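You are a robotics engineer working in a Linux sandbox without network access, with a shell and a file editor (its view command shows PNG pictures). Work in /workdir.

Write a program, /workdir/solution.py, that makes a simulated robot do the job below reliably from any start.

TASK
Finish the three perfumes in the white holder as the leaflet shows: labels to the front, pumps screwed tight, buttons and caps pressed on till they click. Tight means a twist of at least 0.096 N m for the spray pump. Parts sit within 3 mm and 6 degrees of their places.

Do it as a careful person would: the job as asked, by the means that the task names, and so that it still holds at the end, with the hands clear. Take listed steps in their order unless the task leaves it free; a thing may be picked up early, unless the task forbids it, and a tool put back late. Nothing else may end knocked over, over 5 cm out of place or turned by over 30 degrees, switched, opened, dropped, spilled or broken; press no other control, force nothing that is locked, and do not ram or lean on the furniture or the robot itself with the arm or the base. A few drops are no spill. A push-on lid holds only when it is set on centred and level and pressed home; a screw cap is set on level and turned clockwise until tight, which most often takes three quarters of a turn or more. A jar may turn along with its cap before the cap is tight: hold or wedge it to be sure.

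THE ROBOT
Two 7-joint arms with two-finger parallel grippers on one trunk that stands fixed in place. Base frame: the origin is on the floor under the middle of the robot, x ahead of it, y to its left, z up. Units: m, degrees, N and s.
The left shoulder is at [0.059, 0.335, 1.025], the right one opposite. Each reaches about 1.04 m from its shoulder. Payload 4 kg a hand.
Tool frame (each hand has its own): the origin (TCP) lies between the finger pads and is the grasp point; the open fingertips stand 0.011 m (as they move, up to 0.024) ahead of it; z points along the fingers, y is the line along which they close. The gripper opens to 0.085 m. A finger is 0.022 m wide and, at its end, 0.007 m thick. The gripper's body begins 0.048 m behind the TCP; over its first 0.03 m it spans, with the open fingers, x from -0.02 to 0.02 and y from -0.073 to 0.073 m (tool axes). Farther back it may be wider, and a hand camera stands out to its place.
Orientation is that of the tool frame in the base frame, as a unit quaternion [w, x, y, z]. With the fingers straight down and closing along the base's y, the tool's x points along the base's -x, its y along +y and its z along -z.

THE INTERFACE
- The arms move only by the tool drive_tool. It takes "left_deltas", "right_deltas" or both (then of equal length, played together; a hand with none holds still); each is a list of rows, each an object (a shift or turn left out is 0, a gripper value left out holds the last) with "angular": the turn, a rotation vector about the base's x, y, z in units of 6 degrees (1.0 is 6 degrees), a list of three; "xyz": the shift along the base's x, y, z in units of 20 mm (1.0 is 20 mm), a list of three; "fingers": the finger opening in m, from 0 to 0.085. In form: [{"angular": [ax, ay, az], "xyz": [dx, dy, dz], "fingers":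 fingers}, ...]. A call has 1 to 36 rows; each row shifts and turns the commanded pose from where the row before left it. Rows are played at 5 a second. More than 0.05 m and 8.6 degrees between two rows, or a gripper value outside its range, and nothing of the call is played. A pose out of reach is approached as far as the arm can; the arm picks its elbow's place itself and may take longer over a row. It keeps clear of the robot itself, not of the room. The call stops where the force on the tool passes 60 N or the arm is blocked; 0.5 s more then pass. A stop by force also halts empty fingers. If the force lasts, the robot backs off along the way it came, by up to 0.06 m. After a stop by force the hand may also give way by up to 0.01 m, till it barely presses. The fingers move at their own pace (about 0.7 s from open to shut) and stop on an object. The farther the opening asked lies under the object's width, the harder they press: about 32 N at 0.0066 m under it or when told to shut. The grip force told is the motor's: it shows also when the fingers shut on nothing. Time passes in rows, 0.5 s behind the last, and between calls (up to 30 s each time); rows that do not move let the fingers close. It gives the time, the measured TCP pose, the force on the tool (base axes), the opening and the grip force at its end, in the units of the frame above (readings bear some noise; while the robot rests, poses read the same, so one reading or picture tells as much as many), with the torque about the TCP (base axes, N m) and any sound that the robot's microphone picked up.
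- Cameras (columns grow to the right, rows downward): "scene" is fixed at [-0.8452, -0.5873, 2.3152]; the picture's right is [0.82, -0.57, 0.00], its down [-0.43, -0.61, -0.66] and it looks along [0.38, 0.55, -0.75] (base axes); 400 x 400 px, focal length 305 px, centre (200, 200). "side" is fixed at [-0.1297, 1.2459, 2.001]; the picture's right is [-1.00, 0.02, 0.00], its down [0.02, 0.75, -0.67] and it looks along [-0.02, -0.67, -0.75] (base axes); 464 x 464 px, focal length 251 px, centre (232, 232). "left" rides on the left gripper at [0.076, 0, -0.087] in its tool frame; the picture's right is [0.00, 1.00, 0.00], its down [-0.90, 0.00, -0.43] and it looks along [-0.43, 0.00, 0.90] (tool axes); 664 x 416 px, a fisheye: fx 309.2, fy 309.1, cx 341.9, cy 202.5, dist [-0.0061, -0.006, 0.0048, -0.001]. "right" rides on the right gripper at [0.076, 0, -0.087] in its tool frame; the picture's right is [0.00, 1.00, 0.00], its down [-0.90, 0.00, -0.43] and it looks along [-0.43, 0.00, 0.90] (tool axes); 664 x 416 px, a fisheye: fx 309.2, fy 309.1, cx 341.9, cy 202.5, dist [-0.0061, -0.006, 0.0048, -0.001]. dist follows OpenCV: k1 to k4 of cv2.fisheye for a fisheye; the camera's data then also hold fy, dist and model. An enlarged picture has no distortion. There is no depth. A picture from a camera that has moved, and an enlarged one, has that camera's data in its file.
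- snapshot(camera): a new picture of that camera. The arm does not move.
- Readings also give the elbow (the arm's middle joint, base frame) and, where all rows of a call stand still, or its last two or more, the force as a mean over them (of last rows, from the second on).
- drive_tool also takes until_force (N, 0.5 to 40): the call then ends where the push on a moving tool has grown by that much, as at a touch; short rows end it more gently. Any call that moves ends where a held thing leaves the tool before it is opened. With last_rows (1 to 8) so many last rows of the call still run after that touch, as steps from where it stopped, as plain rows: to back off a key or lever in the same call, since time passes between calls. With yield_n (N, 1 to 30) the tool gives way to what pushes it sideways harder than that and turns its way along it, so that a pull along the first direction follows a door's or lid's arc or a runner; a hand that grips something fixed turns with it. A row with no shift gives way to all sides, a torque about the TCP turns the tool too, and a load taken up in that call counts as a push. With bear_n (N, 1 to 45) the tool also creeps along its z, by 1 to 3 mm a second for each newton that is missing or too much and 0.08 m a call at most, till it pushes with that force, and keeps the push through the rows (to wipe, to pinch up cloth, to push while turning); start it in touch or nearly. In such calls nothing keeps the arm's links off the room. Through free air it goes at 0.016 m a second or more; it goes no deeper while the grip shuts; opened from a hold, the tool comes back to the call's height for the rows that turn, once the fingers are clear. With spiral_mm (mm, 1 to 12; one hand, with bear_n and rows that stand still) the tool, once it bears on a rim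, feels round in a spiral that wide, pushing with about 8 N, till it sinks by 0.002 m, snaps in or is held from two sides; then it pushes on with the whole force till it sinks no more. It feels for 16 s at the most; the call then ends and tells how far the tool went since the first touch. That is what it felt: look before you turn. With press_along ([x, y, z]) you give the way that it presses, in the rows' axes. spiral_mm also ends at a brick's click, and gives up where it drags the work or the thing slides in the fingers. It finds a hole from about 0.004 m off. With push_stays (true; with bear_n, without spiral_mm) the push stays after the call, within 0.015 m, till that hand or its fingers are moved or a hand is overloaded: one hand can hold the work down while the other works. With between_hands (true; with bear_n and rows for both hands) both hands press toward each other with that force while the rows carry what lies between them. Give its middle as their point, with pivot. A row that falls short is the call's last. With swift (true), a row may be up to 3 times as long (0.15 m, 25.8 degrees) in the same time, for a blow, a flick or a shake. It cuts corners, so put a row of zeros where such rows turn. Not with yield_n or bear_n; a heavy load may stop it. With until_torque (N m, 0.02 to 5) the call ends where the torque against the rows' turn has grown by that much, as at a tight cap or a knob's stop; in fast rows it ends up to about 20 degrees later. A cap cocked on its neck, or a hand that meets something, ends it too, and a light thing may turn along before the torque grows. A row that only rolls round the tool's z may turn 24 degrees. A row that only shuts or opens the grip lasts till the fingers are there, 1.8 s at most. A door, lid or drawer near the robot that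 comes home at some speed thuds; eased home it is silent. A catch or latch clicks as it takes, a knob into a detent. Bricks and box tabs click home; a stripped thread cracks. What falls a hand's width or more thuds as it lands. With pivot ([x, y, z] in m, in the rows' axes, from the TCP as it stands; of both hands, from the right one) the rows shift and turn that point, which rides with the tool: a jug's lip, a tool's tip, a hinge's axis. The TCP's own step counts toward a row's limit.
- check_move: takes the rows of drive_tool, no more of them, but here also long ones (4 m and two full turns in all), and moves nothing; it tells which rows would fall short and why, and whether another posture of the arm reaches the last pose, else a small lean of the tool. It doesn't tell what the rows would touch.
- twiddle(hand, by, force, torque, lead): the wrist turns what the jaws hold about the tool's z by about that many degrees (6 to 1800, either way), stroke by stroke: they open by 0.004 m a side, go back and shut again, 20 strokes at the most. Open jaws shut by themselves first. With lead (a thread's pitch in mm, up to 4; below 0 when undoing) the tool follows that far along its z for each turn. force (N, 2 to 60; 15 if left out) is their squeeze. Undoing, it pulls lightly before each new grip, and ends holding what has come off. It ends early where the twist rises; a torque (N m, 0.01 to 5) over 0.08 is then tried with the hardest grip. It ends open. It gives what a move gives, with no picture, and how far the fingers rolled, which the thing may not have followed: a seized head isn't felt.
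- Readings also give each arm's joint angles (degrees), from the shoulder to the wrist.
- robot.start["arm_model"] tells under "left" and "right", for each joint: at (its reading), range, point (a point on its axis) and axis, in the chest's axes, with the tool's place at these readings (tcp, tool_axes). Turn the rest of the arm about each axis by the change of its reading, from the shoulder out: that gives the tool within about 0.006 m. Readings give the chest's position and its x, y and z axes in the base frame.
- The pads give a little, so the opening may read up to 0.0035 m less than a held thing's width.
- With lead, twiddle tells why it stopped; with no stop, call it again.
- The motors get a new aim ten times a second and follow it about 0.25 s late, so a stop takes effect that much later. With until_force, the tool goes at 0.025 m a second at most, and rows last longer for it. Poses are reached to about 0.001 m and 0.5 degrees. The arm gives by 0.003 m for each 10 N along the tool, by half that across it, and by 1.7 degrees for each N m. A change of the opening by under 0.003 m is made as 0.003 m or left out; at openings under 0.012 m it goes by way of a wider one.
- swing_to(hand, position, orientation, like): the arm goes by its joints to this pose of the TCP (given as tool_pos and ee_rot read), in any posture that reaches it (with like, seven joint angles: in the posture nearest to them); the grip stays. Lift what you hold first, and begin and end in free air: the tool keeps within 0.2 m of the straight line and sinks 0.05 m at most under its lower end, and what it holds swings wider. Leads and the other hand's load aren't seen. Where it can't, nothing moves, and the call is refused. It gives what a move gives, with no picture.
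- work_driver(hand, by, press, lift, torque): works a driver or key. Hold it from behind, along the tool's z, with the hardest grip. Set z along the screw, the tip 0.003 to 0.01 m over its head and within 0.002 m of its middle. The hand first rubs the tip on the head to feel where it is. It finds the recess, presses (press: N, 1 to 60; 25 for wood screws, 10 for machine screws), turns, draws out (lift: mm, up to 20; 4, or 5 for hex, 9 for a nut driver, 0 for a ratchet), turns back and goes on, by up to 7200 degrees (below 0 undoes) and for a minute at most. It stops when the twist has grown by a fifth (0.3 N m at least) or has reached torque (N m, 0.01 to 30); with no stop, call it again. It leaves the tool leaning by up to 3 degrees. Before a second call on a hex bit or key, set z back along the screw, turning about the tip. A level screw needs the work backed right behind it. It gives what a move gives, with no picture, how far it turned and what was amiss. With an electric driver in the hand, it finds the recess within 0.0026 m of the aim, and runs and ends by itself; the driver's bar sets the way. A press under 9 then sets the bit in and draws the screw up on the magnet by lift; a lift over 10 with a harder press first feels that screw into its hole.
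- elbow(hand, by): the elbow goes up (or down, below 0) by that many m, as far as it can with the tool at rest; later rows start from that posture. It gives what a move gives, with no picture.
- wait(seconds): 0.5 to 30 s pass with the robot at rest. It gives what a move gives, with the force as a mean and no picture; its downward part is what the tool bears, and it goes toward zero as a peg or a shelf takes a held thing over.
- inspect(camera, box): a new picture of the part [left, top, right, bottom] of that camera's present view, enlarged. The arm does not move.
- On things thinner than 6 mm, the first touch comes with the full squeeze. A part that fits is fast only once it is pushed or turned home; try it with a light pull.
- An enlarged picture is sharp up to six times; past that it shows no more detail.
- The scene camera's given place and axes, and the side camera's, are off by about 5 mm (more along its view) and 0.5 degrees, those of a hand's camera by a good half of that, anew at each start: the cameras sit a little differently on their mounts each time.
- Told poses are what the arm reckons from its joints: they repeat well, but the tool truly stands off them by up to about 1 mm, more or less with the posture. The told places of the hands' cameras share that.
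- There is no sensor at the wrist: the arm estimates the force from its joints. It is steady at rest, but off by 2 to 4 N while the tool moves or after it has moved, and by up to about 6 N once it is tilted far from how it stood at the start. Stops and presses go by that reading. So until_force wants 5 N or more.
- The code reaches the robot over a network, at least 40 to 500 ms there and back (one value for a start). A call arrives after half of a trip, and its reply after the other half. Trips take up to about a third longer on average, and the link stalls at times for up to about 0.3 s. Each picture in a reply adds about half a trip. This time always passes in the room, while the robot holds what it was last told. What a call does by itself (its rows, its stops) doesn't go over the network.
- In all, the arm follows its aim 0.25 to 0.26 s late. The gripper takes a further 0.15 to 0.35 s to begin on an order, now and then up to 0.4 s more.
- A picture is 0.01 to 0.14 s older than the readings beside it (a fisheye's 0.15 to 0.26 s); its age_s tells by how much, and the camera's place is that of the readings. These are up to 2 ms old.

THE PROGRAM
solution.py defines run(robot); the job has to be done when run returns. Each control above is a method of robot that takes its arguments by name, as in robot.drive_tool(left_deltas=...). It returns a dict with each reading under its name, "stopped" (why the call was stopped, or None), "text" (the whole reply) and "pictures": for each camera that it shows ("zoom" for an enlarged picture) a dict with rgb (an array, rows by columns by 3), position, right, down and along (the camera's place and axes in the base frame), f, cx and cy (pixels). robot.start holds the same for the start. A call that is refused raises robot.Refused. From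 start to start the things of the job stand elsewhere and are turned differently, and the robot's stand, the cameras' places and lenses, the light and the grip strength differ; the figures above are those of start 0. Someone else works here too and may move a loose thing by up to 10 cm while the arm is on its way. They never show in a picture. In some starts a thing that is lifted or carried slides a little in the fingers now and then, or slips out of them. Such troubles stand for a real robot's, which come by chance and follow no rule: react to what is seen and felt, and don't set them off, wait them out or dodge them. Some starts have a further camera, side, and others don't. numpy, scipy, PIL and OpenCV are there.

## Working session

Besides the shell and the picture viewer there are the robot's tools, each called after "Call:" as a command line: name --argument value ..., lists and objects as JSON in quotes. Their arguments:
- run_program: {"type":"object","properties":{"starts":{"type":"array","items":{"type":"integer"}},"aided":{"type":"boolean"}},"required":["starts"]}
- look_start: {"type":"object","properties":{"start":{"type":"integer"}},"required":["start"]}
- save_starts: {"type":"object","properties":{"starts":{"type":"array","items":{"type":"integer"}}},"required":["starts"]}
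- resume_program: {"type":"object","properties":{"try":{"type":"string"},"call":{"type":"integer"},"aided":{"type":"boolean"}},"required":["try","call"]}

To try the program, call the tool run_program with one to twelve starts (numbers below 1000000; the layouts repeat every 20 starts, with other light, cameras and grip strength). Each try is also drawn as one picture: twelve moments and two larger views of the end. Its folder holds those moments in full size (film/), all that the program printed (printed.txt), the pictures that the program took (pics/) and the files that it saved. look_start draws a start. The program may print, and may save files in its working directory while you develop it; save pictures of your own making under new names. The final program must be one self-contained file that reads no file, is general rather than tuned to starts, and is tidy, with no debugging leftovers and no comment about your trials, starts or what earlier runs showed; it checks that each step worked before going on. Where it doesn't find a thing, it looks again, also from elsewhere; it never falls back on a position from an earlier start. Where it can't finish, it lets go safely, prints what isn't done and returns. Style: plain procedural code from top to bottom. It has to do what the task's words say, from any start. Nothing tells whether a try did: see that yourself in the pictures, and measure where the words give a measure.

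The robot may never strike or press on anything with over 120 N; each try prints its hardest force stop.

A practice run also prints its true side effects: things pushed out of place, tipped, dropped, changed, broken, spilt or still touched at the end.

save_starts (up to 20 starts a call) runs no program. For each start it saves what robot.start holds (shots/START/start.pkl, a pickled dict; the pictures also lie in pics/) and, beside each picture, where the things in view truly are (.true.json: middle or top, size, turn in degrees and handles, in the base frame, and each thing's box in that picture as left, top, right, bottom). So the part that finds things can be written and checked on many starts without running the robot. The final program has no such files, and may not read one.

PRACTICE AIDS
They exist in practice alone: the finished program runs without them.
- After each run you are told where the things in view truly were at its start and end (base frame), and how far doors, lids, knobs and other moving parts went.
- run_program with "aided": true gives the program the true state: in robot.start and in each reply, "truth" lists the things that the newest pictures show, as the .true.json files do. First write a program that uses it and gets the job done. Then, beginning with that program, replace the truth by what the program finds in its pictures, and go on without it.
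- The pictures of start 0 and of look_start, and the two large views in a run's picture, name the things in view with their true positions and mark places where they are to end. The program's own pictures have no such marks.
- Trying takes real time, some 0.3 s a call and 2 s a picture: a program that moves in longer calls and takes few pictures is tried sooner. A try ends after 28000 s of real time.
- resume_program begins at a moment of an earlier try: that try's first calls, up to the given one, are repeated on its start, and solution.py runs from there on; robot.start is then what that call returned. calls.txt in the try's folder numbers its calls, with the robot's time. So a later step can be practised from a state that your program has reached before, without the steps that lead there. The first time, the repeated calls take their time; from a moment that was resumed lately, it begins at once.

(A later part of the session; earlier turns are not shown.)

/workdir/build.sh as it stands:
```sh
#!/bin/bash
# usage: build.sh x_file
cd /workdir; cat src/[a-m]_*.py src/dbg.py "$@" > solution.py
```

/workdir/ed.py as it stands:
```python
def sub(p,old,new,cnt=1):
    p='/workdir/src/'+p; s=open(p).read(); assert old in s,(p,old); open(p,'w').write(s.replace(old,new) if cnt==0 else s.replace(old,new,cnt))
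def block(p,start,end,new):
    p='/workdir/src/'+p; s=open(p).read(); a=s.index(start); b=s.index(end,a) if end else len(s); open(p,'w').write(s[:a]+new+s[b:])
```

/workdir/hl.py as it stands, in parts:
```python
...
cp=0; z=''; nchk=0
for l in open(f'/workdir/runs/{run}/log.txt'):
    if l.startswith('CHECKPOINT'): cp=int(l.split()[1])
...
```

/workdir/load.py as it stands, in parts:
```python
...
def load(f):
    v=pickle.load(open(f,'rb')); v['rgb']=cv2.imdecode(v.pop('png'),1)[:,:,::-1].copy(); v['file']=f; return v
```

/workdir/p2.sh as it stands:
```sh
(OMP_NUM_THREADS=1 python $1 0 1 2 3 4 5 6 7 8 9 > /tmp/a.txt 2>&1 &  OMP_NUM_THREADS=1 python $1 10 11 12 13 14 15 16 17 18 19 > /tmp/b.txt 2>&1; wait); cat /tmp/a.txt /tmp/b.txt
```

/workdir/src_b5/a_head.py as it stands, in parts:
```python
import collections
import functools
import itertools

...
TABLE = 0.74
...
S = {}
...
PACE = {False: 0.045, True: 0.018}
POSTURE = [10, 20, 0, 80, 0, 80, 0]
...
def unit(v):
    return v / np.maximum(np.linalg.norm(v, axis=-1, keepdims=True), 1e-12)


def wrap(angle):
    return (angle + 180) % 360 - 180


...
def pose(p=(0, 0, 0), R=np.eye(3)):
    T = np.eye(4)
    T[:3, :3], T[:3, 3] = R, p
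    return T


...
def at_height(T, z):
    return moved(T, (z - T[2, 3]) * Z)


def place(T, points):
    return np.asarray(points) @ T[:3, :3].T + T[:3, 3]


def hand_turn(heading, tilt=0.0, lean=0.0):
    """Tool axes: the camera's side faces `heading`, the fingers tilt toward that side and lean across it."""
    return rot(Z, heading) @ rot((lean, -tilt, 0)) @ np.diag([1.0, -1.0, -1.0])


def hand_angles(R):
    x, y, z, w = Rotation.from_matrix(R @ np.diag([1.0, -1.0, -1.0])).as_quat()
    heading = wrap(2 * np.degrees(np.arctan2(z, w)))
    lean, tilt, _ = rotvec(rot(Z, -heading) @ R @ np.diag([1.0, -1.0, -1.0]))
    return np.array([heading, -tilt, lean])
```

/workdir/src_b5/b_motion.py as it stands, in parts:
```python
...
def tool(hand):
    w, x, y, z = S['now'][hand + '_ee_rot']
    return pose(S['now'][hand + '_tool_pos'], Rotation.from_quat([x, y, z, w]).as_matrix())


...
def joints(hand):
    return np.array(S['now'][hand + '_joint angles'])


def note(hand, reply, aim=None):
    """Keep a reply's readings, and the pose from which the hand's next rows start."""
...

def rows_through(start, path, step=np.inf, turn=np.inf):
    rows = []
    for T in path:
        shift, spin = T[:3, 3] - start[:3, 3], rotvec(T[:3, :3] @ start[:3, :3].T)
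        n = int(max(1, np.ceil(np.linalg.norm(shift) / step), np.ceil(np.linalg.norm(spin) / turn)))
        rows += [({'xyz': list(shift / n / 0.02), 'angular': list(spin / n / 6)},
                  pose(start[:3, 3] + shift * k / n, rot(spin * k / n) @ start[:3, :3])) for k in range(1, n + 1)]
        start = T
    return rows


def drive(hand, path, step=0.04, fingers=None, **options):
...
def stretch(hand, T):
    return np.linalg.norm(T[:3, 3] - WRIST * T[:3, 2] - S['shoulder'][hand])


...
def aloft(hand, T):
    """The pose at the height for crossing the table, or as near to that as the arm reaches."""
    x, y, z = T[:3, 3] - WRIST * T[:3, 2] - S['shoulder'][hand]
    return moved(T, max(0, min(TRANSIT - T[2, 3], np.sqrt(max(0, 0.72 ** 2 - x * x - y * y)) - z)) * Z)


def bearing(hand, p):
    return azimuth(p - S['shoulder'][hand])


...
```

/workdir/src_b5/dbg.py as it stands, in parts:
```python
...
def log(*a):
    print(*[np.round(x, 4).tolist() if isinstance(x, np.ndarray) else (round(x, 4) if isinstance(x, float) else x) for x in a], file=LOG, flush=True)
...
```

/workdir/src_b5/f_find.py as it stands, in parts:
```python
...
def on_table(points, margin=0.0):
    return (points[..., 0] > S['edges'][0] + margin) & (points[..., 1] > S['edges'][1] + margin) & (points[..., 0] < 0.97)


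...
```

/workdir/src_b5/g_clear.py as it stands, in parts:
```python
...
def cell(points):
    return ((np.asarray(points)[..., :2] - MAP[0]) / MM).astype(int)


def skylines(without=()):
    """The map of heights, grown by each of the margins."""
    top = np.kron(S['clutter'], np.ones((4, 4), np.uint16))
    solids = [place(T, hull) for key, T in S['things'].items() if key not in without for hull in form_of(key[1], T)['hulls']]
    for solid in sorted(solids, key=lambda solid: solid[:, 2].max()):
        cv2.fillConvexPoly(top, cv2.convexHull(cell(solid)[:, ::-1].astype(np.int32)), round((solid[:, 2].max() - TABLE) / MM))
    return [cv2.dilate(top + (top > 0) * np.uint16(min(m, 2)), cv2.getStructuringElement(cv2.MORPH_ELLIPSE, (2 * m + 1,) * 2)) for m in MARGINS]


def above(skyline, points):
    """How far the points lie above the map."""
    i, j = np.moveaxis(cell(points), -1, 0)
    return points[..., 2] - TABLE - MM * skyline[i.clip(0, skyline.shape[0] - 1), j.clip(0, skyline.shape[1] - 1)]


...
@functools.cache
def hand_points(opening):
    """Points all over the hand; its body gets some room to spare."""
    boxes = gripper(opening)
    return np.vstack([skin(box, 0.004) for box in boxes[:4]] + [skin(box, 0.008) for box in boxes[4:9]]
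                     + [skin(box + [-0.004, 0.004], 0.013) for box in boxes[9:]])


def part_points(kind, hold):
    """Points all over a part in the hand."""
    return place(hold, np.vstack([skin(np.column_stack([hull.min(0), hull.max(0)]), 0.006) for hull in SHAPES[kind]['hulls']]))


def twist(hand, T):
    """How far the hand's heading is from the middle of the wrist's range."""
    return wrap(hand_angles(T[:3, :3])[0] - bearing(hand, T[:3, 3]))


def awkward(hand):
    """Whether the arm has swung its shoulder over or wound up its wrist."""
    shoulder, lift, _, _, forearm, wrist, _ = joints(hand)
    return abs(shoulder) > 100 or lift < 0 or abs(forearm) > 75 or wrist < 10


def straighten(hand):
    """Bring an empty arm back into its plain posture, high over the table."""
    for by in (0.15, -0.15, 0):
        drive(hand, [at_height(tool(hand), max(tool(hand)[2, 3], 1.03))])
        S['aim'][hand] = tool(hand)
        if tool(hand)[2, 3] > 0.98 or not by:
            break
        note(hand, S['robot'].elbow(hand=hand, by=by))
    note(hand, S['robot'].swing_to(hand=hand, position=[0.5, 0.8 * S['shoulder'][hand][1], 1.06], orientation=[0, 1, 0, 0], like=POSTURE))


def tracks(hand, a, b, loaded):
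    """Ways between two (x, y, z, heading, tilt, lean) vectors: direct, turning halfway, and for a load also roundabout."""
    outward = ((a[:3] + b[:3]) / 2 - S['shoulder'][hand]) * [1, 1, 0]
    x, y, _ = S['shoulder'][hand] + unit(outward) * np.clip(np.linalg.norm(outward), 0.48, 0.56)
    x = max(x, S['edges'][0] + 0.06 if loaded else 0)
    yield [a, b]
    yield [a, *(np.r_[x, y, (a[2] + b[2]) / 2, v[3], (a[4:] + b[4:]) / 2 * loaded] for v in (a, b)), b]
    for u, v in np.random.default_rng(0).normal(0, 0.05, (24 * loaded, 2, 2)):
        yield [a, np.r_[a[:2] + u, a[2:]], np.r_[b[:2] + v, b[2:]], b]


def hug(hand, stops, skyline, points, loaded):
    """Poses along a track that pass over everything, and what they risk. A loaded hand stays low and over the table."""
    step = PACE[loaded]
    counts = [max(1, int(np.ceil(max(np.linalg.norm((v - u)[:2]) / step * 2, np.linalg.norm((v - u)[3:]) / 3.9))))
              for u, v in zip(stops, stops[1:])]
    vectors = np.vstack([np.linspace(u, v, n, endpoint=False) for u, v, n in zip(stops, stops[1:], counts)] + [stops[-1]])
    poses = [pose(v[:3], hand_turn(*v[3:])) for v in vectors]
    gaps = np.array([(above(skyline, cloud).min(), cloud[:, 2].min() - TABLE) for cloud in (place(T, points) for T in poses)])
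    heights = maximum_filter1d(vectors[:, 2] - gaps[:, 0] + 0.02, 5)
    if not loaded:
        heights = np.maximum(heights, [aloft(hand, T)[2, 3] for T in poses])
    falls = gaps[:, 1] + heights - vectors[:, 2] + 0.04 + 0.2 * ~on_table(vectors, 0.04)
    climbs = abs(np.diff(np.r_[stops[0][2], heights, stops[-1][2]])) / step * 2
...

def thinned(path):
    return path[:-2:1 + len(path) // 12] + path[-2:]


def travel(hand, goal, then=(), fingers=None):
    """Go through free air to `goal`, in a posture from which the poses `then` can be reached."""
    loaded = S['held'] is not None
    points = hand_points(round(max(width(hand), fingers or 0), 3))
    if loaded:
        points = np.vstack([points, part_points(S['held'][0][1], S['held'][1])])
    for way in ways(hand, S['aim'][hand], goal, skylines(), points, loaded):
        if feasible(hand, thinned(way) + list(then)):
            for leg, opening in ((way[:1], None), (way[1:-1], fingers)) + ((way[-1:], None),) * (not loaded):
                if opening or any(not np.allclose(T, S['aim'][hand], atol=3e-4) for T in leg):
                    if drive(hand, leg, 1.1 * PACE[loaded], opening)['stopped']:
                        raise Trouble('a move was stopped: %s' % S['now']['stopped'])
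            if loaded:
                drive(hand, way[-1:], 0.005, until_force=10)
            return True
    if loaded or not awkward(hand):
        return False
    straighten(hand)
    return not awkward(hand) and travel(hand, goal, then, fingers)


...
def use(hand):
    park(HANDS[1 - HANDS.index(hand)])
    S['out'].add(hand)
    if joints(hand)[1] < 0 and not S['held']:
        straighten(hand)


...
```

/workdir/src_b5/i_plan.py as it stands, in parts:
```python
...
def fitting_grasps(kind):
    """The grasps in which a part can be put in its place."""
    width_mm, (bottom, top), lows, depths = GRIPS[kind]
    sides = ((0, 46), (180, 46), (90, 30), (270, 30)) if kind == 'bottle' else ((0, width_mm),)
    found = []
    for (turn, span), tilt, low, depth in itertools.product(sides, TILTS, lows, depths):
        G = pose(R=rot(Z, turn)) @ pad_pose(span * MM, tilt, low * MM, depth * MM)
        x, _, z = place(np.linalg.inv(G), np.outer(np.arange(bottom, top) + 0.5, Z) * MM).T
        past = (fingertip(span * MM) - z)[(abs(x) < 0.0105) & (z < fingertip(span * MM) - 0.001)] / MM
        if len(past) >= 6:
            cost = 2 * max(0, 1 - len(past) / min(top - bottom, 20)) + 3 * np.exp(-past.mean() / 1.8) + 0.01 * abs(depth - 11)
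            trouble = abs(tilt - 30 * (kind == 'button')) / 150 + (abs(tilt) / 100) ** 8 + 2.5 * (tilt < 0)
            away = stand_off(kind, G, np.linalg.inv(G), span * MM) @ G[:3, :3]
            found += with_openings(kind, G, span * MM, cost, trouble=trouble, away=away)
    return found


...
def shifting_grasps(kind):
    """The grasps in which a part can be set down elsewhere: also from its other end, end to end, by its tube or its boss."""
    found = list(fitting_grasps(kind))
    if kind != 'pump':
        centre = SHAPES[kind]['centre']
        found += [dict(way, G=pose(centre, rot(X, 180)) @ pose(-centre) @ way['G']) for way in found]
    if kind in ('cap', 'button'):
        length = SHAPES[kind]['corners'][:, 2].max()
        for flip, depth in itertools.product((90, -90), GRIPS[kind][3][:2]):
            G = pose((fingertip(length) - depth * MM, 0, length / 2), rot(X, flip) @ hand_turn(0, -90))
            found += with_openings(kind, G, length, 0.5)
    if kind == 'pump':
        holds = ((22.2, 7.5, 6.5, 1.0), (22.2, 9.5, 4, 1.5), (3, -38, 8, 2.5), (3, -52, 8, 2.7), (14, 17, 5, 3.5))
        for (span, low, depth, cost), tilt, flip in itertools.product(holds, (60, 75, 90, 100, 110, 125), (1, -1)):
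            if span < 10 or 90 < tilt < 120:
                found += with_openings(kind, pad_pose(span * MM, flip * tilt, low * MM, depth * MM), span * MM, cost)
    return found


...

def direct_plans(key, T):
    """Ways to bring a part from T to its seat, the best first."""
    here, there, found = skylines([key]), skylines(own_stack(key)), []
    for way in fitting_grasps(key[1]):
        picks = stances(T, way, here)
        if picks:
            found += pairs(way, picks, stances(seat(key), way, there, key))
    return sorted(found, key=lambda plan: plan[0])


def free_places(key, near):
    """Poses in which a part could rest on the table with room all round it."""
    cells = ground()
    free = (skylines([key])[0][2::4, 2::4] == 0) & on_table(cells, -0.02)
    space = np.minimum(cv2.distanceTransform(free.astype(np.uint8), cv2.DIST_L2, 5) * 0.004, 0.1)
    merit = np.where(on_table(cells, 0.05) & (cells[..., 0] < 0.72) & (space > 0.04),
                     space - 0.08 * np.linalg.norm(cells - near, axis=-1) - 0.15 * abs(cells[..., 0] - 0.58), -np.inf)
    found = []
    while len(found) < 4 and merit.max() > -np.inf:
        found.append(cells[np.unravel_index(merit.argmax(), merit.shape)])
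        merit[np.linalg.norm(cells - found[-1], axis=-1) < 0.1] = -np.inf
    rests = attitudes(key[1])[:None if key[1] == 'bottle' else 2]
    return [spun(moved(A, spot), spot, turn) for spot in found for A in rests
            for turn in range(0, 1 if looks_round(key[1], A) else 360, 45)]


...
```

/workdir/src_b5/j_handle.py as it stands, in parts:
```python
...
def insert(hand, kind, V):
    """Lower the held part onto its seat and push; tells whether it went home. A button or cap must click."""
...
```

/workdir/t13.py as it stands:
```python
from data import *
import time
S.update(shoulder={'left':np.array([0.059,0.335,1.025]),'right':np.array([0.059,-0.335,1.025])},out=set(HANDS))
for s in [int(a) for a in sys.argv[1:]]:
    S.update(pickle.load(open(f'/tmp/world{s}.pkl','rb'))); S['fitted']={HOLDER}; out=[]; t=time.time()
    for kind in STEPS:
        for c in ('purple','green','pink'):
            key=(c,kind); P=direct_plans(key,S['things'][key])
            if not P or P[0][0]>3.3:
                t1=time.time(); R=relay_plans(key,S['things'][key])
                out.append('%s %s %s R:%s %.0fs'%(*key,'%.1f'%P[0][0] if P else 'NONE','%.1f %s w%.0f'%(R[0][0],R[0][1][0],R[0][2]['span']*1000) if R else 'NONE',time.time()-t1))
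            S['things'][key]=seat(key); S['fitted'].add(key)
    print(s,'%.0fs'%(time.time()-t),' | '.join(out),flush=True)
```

```bash
cd /workdir && cat > /tmp/e2.py <<'E'
import sys; sys.path.insert(0,'/workdir')
from ed import *
# grasps
sub('i_plan.py',"""            cost = 2 * max(0, 1 - len(past) / min(top - bottom, 20)) + 3 * np.exp(-past.mean() / 1.8) + 0.01 * abs(depth - 11)
""","""            shallow = 3 * np.exp(-past.mean() / 1.8) + 1.8 / (1 + (past.max() / (0.24 * width_mm)) ** 8)
            cost = shallow + 2 * max(0, 1 - len(past) / min(top - bottom, 20)) + 0.01 * abs(depth - 11)
""")
sub('i_plan.py',"holds = ((22.2, 7.5, 6.5, 1.0), (22.2, 9.5, 4, 1.5), (3, -38, 8, 2.5), (3, -52, 8, 2.7), (14, 17, 5, 3.5))",
 "holds = ((22.2, 5.5, 10, 0.5), (22.2, 7.5, 6.5, 1.2), (22.2, 9.5, 4, 2.5), (3, -38, 8, 2.8), (3, -52, 8, 3.0), (14, 17, 5, 3.8))")
sub('i_plan.py',"(60, 75, 90, 100, 110, 125)","(60, 75, 90, 100, 105, 110, 125)")
# carrying
block('g_clear.py','def awkward(','def thinned(','''def awkward(hand):
    """Whether the arm has swung its shoulder over or wound up its wrist."""
    shoulder, lift, _, _, forearm, wrist, _ = joints(hand)
    return abs(shoulder) > 110 or lift < 0 or abs(forearm) > 90 or wrist < 0


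def straighten(hand):
    """Bring an empty arm back into its plain posture, high over the table, if there is a way."""
    for by in (0.15, -0.15, 0):
        drive(hand, [at_height(tool(hand), max(tool(hand)[2, 3], 1.03))])
        S['aim'][hand] = tool(hand)
        if tool(hand)[2, 3] > 0.98 or not by:
            break
        note(hand, S['robot'].elbow(hand=hand, by=by))
    for x, z, orientation in ((0.5, 1.06, [0, 1, 0, 0]), (0.66, 1.12, [0, 0.906, 0, 0.423])):
        with contextlib.suppress(S['robot'].Refused):
            position = [x, 0.8 * S['shoulder'][hand][1], z]
            return note(hand, S['robot'].swing_to(hand=hand, position=position, orientation=orientation, like=POSTURE))


def clearings(skyline):
    """How far each cell of the ground is from the nearest thing."""
    return cv2.distanceTransform((skyline[2::4, 2::4] == 0).astype(np.uint8), cv2.DIST_L2, 5) * 0.004


def exposure(path, space):
    """What a load risks along these points: the longer, the higher and the nearer to an edge or a thing, the more."""
    points = (path[1:] + path[:-1]) / 2
    fall = np.maximum(points[:, 2] - TABLE - 0.02, 0)
    edge = np.maximum(points[:, :2] - S['edges'], 0).min(1)
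    thing = map_coordinates(space, cell(points).T / 4, order=0, mode='nearest')
    harm = (fall + 0.03) * (1 + 2 * np.exp(-thing / 0.04) + 10 * np.exp(-edge / (0.02 + 0.5 * fall)))
    return harm @ np.maximum(np.linalg.norm(np.diff(path, axis=0), axis=1) / PACE[True], 0.5)


def hug(hand, stops, maps, points, space=None):
    """Poses along a track of (x, y, z, heading, tilt, lean) vectors that pass over everything, as (risk, stops, poses).

    They keep to each of the maps in turn. With `space` the hand is loaded, and stays low."""
    loaded = space is not None
    counts = [max(1, int(np.ceil(max(np.linalg.norm((v - u)[:2]) / PACE[loaded] * 2, np.linalg.norm((v - u)[3:]) / 3.9))))
              for u, v in zip(stops, stops[1:])]
    vectors = np.vstack([np.linspace(u, v, n, endpoint=False) for u, v, n in zip(stops, stops[1:], counts)] + [stops[-1]])
    poses = [pose(v[:3], hand_turn(*v[3:])) for v in vectors]
    gaps = [above(maps[min(n // 2, len(maps) - 1)], place(T, points)).min() for n, T in enumerate(poses)]
    heights = maximum_filter1d(vectors[:, 2] - gaps + 0.015, 5)
    if not loaded:
        heights = np.maximum(heights + 0.005, [aloft(hand, T)[2, 3] for T in poses])
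    poses = [at_height(T, z) for T, z in zip(poses, heights)]
    if not all(0.26 < stretch(hand, T) < 0.731 for T in poses[1:]):
        return np.inf, stops, poses
    path = np.array([stops[0][:3], *(T[:3, 3] for T in poses), stops[-1][:3]])
    return exposure(path, space) if loaded else len(poses), stops, poses


def tracks(hand, a, b, maps, points, loaded):
    """Tracks from a to b, the best first: direct, turning halfway, and for a load also by the safest way round."""
    outward = ((a[:3] + b[:3]) / 2 - S['shoulder'][hand]) * [1, 1, 0]
    x, y, _ = S['shoulder'][hand] + unit(outward) * np.clip(np.linalg.norm(outward), 0.48, 0.56)
    x = max(x, S['edges'][0] + 0.06 if loaded else 0)
    halfway = [np.r_[x, y, (a[2] + b[2]) / 2, v[3], (a[4:] + b[4:]) / 2 * loaded] for v in (a, b)]
    space = clearings(maps[0]) if loaded else None
    found = [hug(hand, np.array(stops), maps, points, space) for stops in (np.linspace(a, b, 4), [a, *halfway, b])]
    random = np.random.default_rng(0)
    for spread in (1, 0.7, 0.5, 0.3) * loaded:
        best = min(found, key=lambda track: track[0])[1]
        scatter = random.normal(0, spread, (20, 4, 6)) * np.r_[0.06, 0.06, 0, (b - a)[3:] / 3] * [[0], [1], [1], [0]]
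        low, high = np.sort([a, b], 0) + np.outer((-1, 1), (1, 1, 1, 0, 0, 0))
        found.append(min((hug(hand, np.clip(best + noise, low, high), maps, points, space) for noise in scatter), key=lambda track: track[0]))
    return [poses for risk, _, poses in sorted(found, key=lambda track: track[0]) if risk < np.inf]


def ways(hand, start, goal, maps, points, loaded):
    """Paths that go straight up, across and straight down, the best first."""
    a, b = (np.r_[T[:3, 3], hand_angles(T[:3, :3])] for T in (start, goal))
    wound = twist(hand, start)
    if start is S['aim'][hand] and not awkward(hand):
        roll = -joints(hand)[6] * np.sign(S['shoulder'][hand][1])
        wound = roll + wrap(wound - roll)
    turn = twist(hand, goal) + bearing(hand, b[:3]) - wound - bearing(hand, a[:3])
    # A load that starts close to something may draw away from it before it rises.
    hemmed = sum(above(skyline, place(start, points)).min() < -0.01 for skyline in maps[1:]) * loaded
    for turn in [turn, turn - 360 * np.sign(turn)][:1 + (abs(turn) > 20)]:
        b[3] = a[3] + turn
        for poses in tracks(hand, a, b, maps[-1 - hemmed:], points, loaded):
            yield poses[:-1:2] + [poses[-1], goal]


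''')
sub('g_clear.py',"""    loaded = S['held'] is not None
    points""","""    loaded = S['held'] is not None
    if awkward(hand) and not loaded:
        straighten(hand)
    points""")
sub('g_clear.py',"""    if loaded or not awkward(hand):
        return False
    straighten(hand)
    return not awkward(hand) and travel(hand, goal, then, fingers)
""","""    return False
""")
sub('g_clear.py',"""    if joints(hand)[1] < 0 and not S['held']:
        straighten(hand)
""","")
sub('a_head.py',"import collections\n","import collections\nimport contextlib\n")
sub('i_plan.py',"""    free = (skylines([key])[0][2::4, 2::4] == 0) & on_table(cells, -0.02)
    space = np.minimum(cv2.distanceTransform(free.astype(np.uint8), cv2.DIST_L2, 5) * 0.004, 0.1)
""","""    space = np.minimum(np.minimum(clearings(skylines([key])[0]), (cells[..., :2] - S['edges']).min(-1) + 0.02), 0.1)
""")
E
python /tmp/e2.py && cat > t33.py <<'E'
# compare carry risk, old vs new, on saved states
import sys,glob,gzip,time,re,types
def loadmod(d):
    m={}
    for f in sorted(glob.glob(f'/workdir/{d}/[a-m]_*.py')): exec(compile(open(f).read(),f,'exec'),m)
    return m
import pickle,numpy as np
O,N=loadmod('src_b5'),loadmod('src')
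tot=[]
for run in sys.argv[1:]:
    cps=re.findall(r"CHECKPOINT (\d+) \('(\w+)', '(\w+)'\)",open(f'runs/{run}/log.txt').read())
    for cp,c,k in cps:
        st=pickle.load(gzip.open(f'runs/{run}/s{int(cp):03d}.pkl.gz')); key=(c,k)
        if key not in st['things'] or key in st['seated']: continue
        out=[]
        for M in (O,N):
            M['S'].clear(); M['S'].update(st); T=st['things'][key]
            P=M['direct_plans'](key,T)
            if not P: out.append(None); continue
            cost,hand,way,U,V=P[0]; maps=M['skylines']([key]); hold=np.linalg.inv(U)@T
            pts=np.vstack([M['hand_points'](way['span']),M['part_points'](k,hold)]); t=time.time()
            w=next(M['ways'](hand,U,M['moved'](V,V[:3,:3]@way['away']),maps,pts,True),None); t=time.time()-t
            if not w: out.append(None); continue
            N['S'].clear(); N['S'].update(st)
            path=np.array([U[:3,3]]+[p[:3,3] for _,p in N['rows_through'](U,w,0.0198,8)])
            q=np.repeat(path,2,0); q=(q[1:]+q[:-1])/2
            out.append((cost,N['exposure'](q,N['clearings'](maps[0])),len(path),t,np.round(1000*way['G'][:3,3]),path[:,2].max()))
        print(run[9:],cp,c,k,' | '.join('none' if o is None else 'c%.1f risk %.1f n%d %.1fs %s z%.3f'%o for o in out))
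        if all(out): tot.append([out[0][1],out[1][1]])
print(np.mean(tot,0))
E
python t33.py 027_start50 027_start55 027_start51
```

```text
50 1 purple bottle c0.5 risk 6.3 n23 0.2s [-7.  0. 54.] z0.841 | c0.5 risk 4.6 n24 0.5s [-7.  0. 54.] z0.836
50 2 green bottle c0.3 risk 6.7 n21 0.2s [ 0.  7. 56.] z0.843 | c0.3 risk 5.3 n20 0.5s [ 0.  7. 56.] z0.838
50 3 pink bottle c0.5 risk 6.1 n21 0.2s [ 0.  0. 64.] z0.851 | c0.6 risk 4.8 n23 0.5s [ 0.  0. 64.] z0.850
50 4 purple pump c1.2 risk 20.7 n29 0.2s [-7.  0. 29.] z0.933 | c1.3 risk 16.4 n32 0.5s [-7.  0. 29.] z0.928
50 5 green pump c3.4 risk 20.3 n37 0.2s [-19.   0.  20.] z0.925 | c4.0 risk 14.1 n48 0.9s [-18.   0.  16.] z0.916
50 6 pink pump c1.3 risk 29.1 n42 0.3s [-3.  0. 31.] z0.935 | c1.4 risk 23.4 n47 0.7s [-3.  0. 31.] z0.930
55 1 purple bottle c0.4 risk 8.3 n28 0.2s [-7.  0. 54.] z0.841 | c0.4 risk 7.4 n28 0.6s [-7.  0. 54.] z0.836
55 2 green bottle c4.6 risk 6.1 n21 0.5s [-0. -7. 67.] z0.854 | c4.7 risk 4.5 n22 1.4s [-0. -7. 67.] z0.854
55 3 pink bottle c0.1 risk 5.7 n19 0.2s [ 0.  0. 54.] z0.841 | c0.1 risk 4.4 n18 0.5s [ 0.  0. 54.] z0.841
55 4 green bottle c0.2 risk 7.7 n25 0.2s [ 0.  0. 64.] z0.858 | c0.2 risk 6.1 n22 0.6s [ 0.  0. 64.] z0.851
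55 5 purple pump c1.4 risk 18.7 n26 0.2s [-3.  0. 31.] z0.935 | c1.5 risk 16.3 n29 0.5s [-3.  0. 31.] z0.930
55 6 green pump none | none
55 7 pink pump c1.7 risk 20.2 n39 0.2s [-8.  0. 30.] z0.922 | c1.9 risk 16.6 n40 0.7s [-8.  0. 30.] z0.922
55 8 green pump c2.0 risk 10.2 n22 0.2s [-19.   0.  20.] z0.925 | c2.7 risk 8.6 n22 0.5s [-18.   0.  19.] z0.919
55 10 green pump c2.2 risk 12.6 n26 0.2s [-19.   0.  20.] z0.925 | c2.9 risk 10.5 n31 0.6s [-18.   0.  19.] z0.919
55 11 purple button c1.2 risk 5.6 n14 0.1s [-8.  0. 29.] z0.895 | c1.2 risk 6.0 n16 0.3s [-8.  0. 29.] z0.890
55 12 green button c0.8 risk 6.2 n18 0.1s [-8.  0. 26.] z0.892 | c0.8 risk 5.5 n18 0.3s [-8.  0. 26.] z0.887
55 13 pink button c2.3 risk 6.3 n28 0.2s [-21.   0.  17.] z0.883 | c3.1 risk 5.0 n23 0.5s [-21.   0.  13.] z0.874
55 14 pink button c1.6 risk 7.2 n30 0.2s [-20.   0.  13.] z0.879 | c1.6 risk 6.1 n27 0.6s [-20.   0.  13.] z0.876
55 15 purple cap c1.4 risk 9.5 n26 0.2s [-15.   0.  38.] z0.914 | c1.5 risk 9.3 n24 0.5s [-15.   0.  38.] z0.915
55 16 green cap c1.7 risk 15.7 n34 0.2s [-15.   0.  41.] z0.927 | c1.8 risk 11.7 n35 0.7s [-15.   0.  41.] z0.917
55 17 pink cap c1.4 risk 13.0 n31 0.2s [-12.   0.  20.] z0.913 | c1.5 risk 7.2 n34 0.6s [-12.   0.  20.] z0.896
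51 1 purple bottle c0.5 risk 9.5 n34 0.3s [ 0.  0. 54.] z0.841 | c0.5 risk 7.4 n34 0.9s [ 0.  0. 54.] z0.841
51 2 green bottle c0.1 risk 5.9 n21 0.2s [ 0.  0. 54.] z0.841 | c0.1 risk 4.6 n17 0.5s [ 0.  0. 54.] z0.841
51 3 pink bottle c0.0 risk 7.3 n15 0.2s [ 0.  0. 64.] z0.851 | c0.0 risk 6.3 n14 0.4s [ 0.  0. 64.] z0.851
51 4 purple pump c1.3 risk 17.7 n26 0.2s [-3.  0. 31.] z0.935 | c1.4 risk 16.0 n29 0.4s [-3.  0. 31.] z0.930
51 5 green pump none | none
51 6 pink pump c3.3 risk 24.2 n44 0.3s [-18.   0.  16.] z0.919 | c3.6 risk 19.2 n46 0.8s [-18.   0.  16.] z0.916
51 7 green pump none | none
51 8 green pump c1.7 risk 9.3 n22 0.2s [-18.   0.  16.] z0.921 | c2.0 risk 7.0 n20 0.5s [-18.   0.  16.] z0.916
51 9 purple button c3.1 risk 9.0 n37 0.2s [-20.   0.  13.] z0.879 | c3.1 risk 7.2 n31 0.7s [-20.   0.  13.] z0.875
51 10 green button c0.5 risk 4.9 n15 0.1s [ 0.  0. 26.] z0.892 | c0.5 risk 4.4 n14 0.3s [ 0.  0. 26.] z0.887
51 11 pink button c1.6 risk 7.3 n33 0.2s [-20.   0.  13.] z0.879 | c1.7 risk 6.4 n31 0.6s [-20.   0.  13.] z0.875
51 12 purple cap c1.1 risk 12.3 n38 0.2s [-12.   0.  38.] z0.914 | c1.1 risk 9.7 n32 0.7s [-12.   0.  38.] z0.914
51 13 green cap c3.9 risk 10.1 n32 0.2s [-20.   0.  24.] z0.900 | c5.4 risk 17.0 n48 0.8s [11.  0. 24.] z0.900
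51 14 pink cap c1.6 risk 11.3 n32 0.3s [-15.   0.  38.] z0.914 | c1.7 risk 9.1 n33 1.1s [-15.   0.  38.] z0.914
51 15 green cap c1.5 risk 20.9 n53 0.3s [-15.   0.  41.] z0.931 | c1.5 risk 11.3 n36 0.9s [-12.   0.  41.] z0.917
[11.5333495   9.38398911]
```

```bash
cd /workdir && ls /tmp/world0.pkl && bash p2.sh t8.py && bash p2.sh t13.py
```

```text
/tmp/world0.pkl
0 14 14 9s 0.02s [] []
1 14 14 10s 0.02s [] []
2 13 14 23s 0.02s [] [(('pink', 'pump'), [0])]
3 14 14 12s 0.04s [] []
4 14 14 12s 0.02s [('pink', 'cap', 6)] []
5 14 14 18s 0.02s [] []
6 14 14 13s 0.02s [] []
7 14 14 12s 0.02s [] []
8 14 14 11s 0.02s [] []
9 14 14 10s 0.02s [] []
10 13 14 14s 0.02s [] [(('pink', 'pump'), [0])]
11 13 14 26s 0.02s [] [(('pink', 'pump'), [1, 34])]
12 14 14 15s 0.02s [] []
13 13 14 13s 0.02s [('green', 'button', 7)] [(('green', 'button'), [0])]
14 14 14 11s 0.02s [] []
15 14 14 10s 0.02s [] []
16 14 14 10s 0.02s [] []
17 14 14 11s 0.02s [('purple', 'cap', 5), ('green', 'bottle', 6)] []
18 14 14 11s 0.02s [] []
19 14 14 11s 0.02s [] []
0 21s purple button 3.8 R:1.8 l w13 5s
1 31s green pump 3.4 R:4.4 r w22 4s | purple cap 5.8 R:4.3 l w32 5s | green cap 4.1 R:1.2 r w46 8s
2 18s 
3 21s green pump NONE R:2.5 r w22 4s
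4 30s purple bottle NONE R:1.0 l w46 2s | pink pump NONE R:6.1 r w22 3s | purple cap 3.4 R:1.7 r w32 9s
5 56s pink bottle NONE R:0.5 l w46 1s | green pump NONE R:6.8 r w14 13s | pink pump NONE R:5.0 r w3 13s | green cap 4.5 R:1.3 r w46 8s | pink cap 3.4 R:1.6 r w46 6s
6 18s 
7 14s 
8 18s green bottle 4.0 R:0.3 l w30 2s
9 29s pink pump NONE R:5.0 r w3 6s | purple cap 4.3 R:4.5 r w32 7s
10 42s pink pump 4.0 R:3.4 r w22 9s | green button 3.3 R:2.3 r w13 6s | purple cap 4.8 R:1.4 r w46 7s
11 25s green pump NONE R:2.5 l w22 4s | pink pump NONE R:NONE 1s | green cap 4.9 R:1.4 l w32 6s
12 25s green cap 4.1 R:1.3 r w32 6s
13 22s green cap NONE R:1.6 r w46 8s
14 48s pink bottle 4.5 R:0.3 l w30 2s | pink pump NONE R:4.1 r w22 26s | green cap NONE R:4.5 r w46 6s
15 54s green bottle 4.4 R:0.5 l w30 2s | green pump NONE R:5.2 l w3 31s | pink button 3.3 R:2.2 l w16 5s
16 17s 
17 31s purple button NONE R:2.0 l w16 5s | purple cap 5.0 R:1.3 r w46 7s | pink cap 4.6 R:1.1 r w32 5s
18 31s green pump 5.1 R:2.8 r w22 6s | purple cap NONE R:1.0 l w32 4s | green cap 9.8 R:6.7 l w32 8s
19 64s green pump NONE R:5.6 l w3 30s | pink button NONE R:3.4 r w16 5s | purple cap 4.0 R:1.0 l w32 7s | pink cap NONE R:3.4 l w46 9s
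```

```bash
cd /workdir && ./build.sh && python -c "import ast;ast.parse(open('solution.py').read())"
```

```text
(no output)
```

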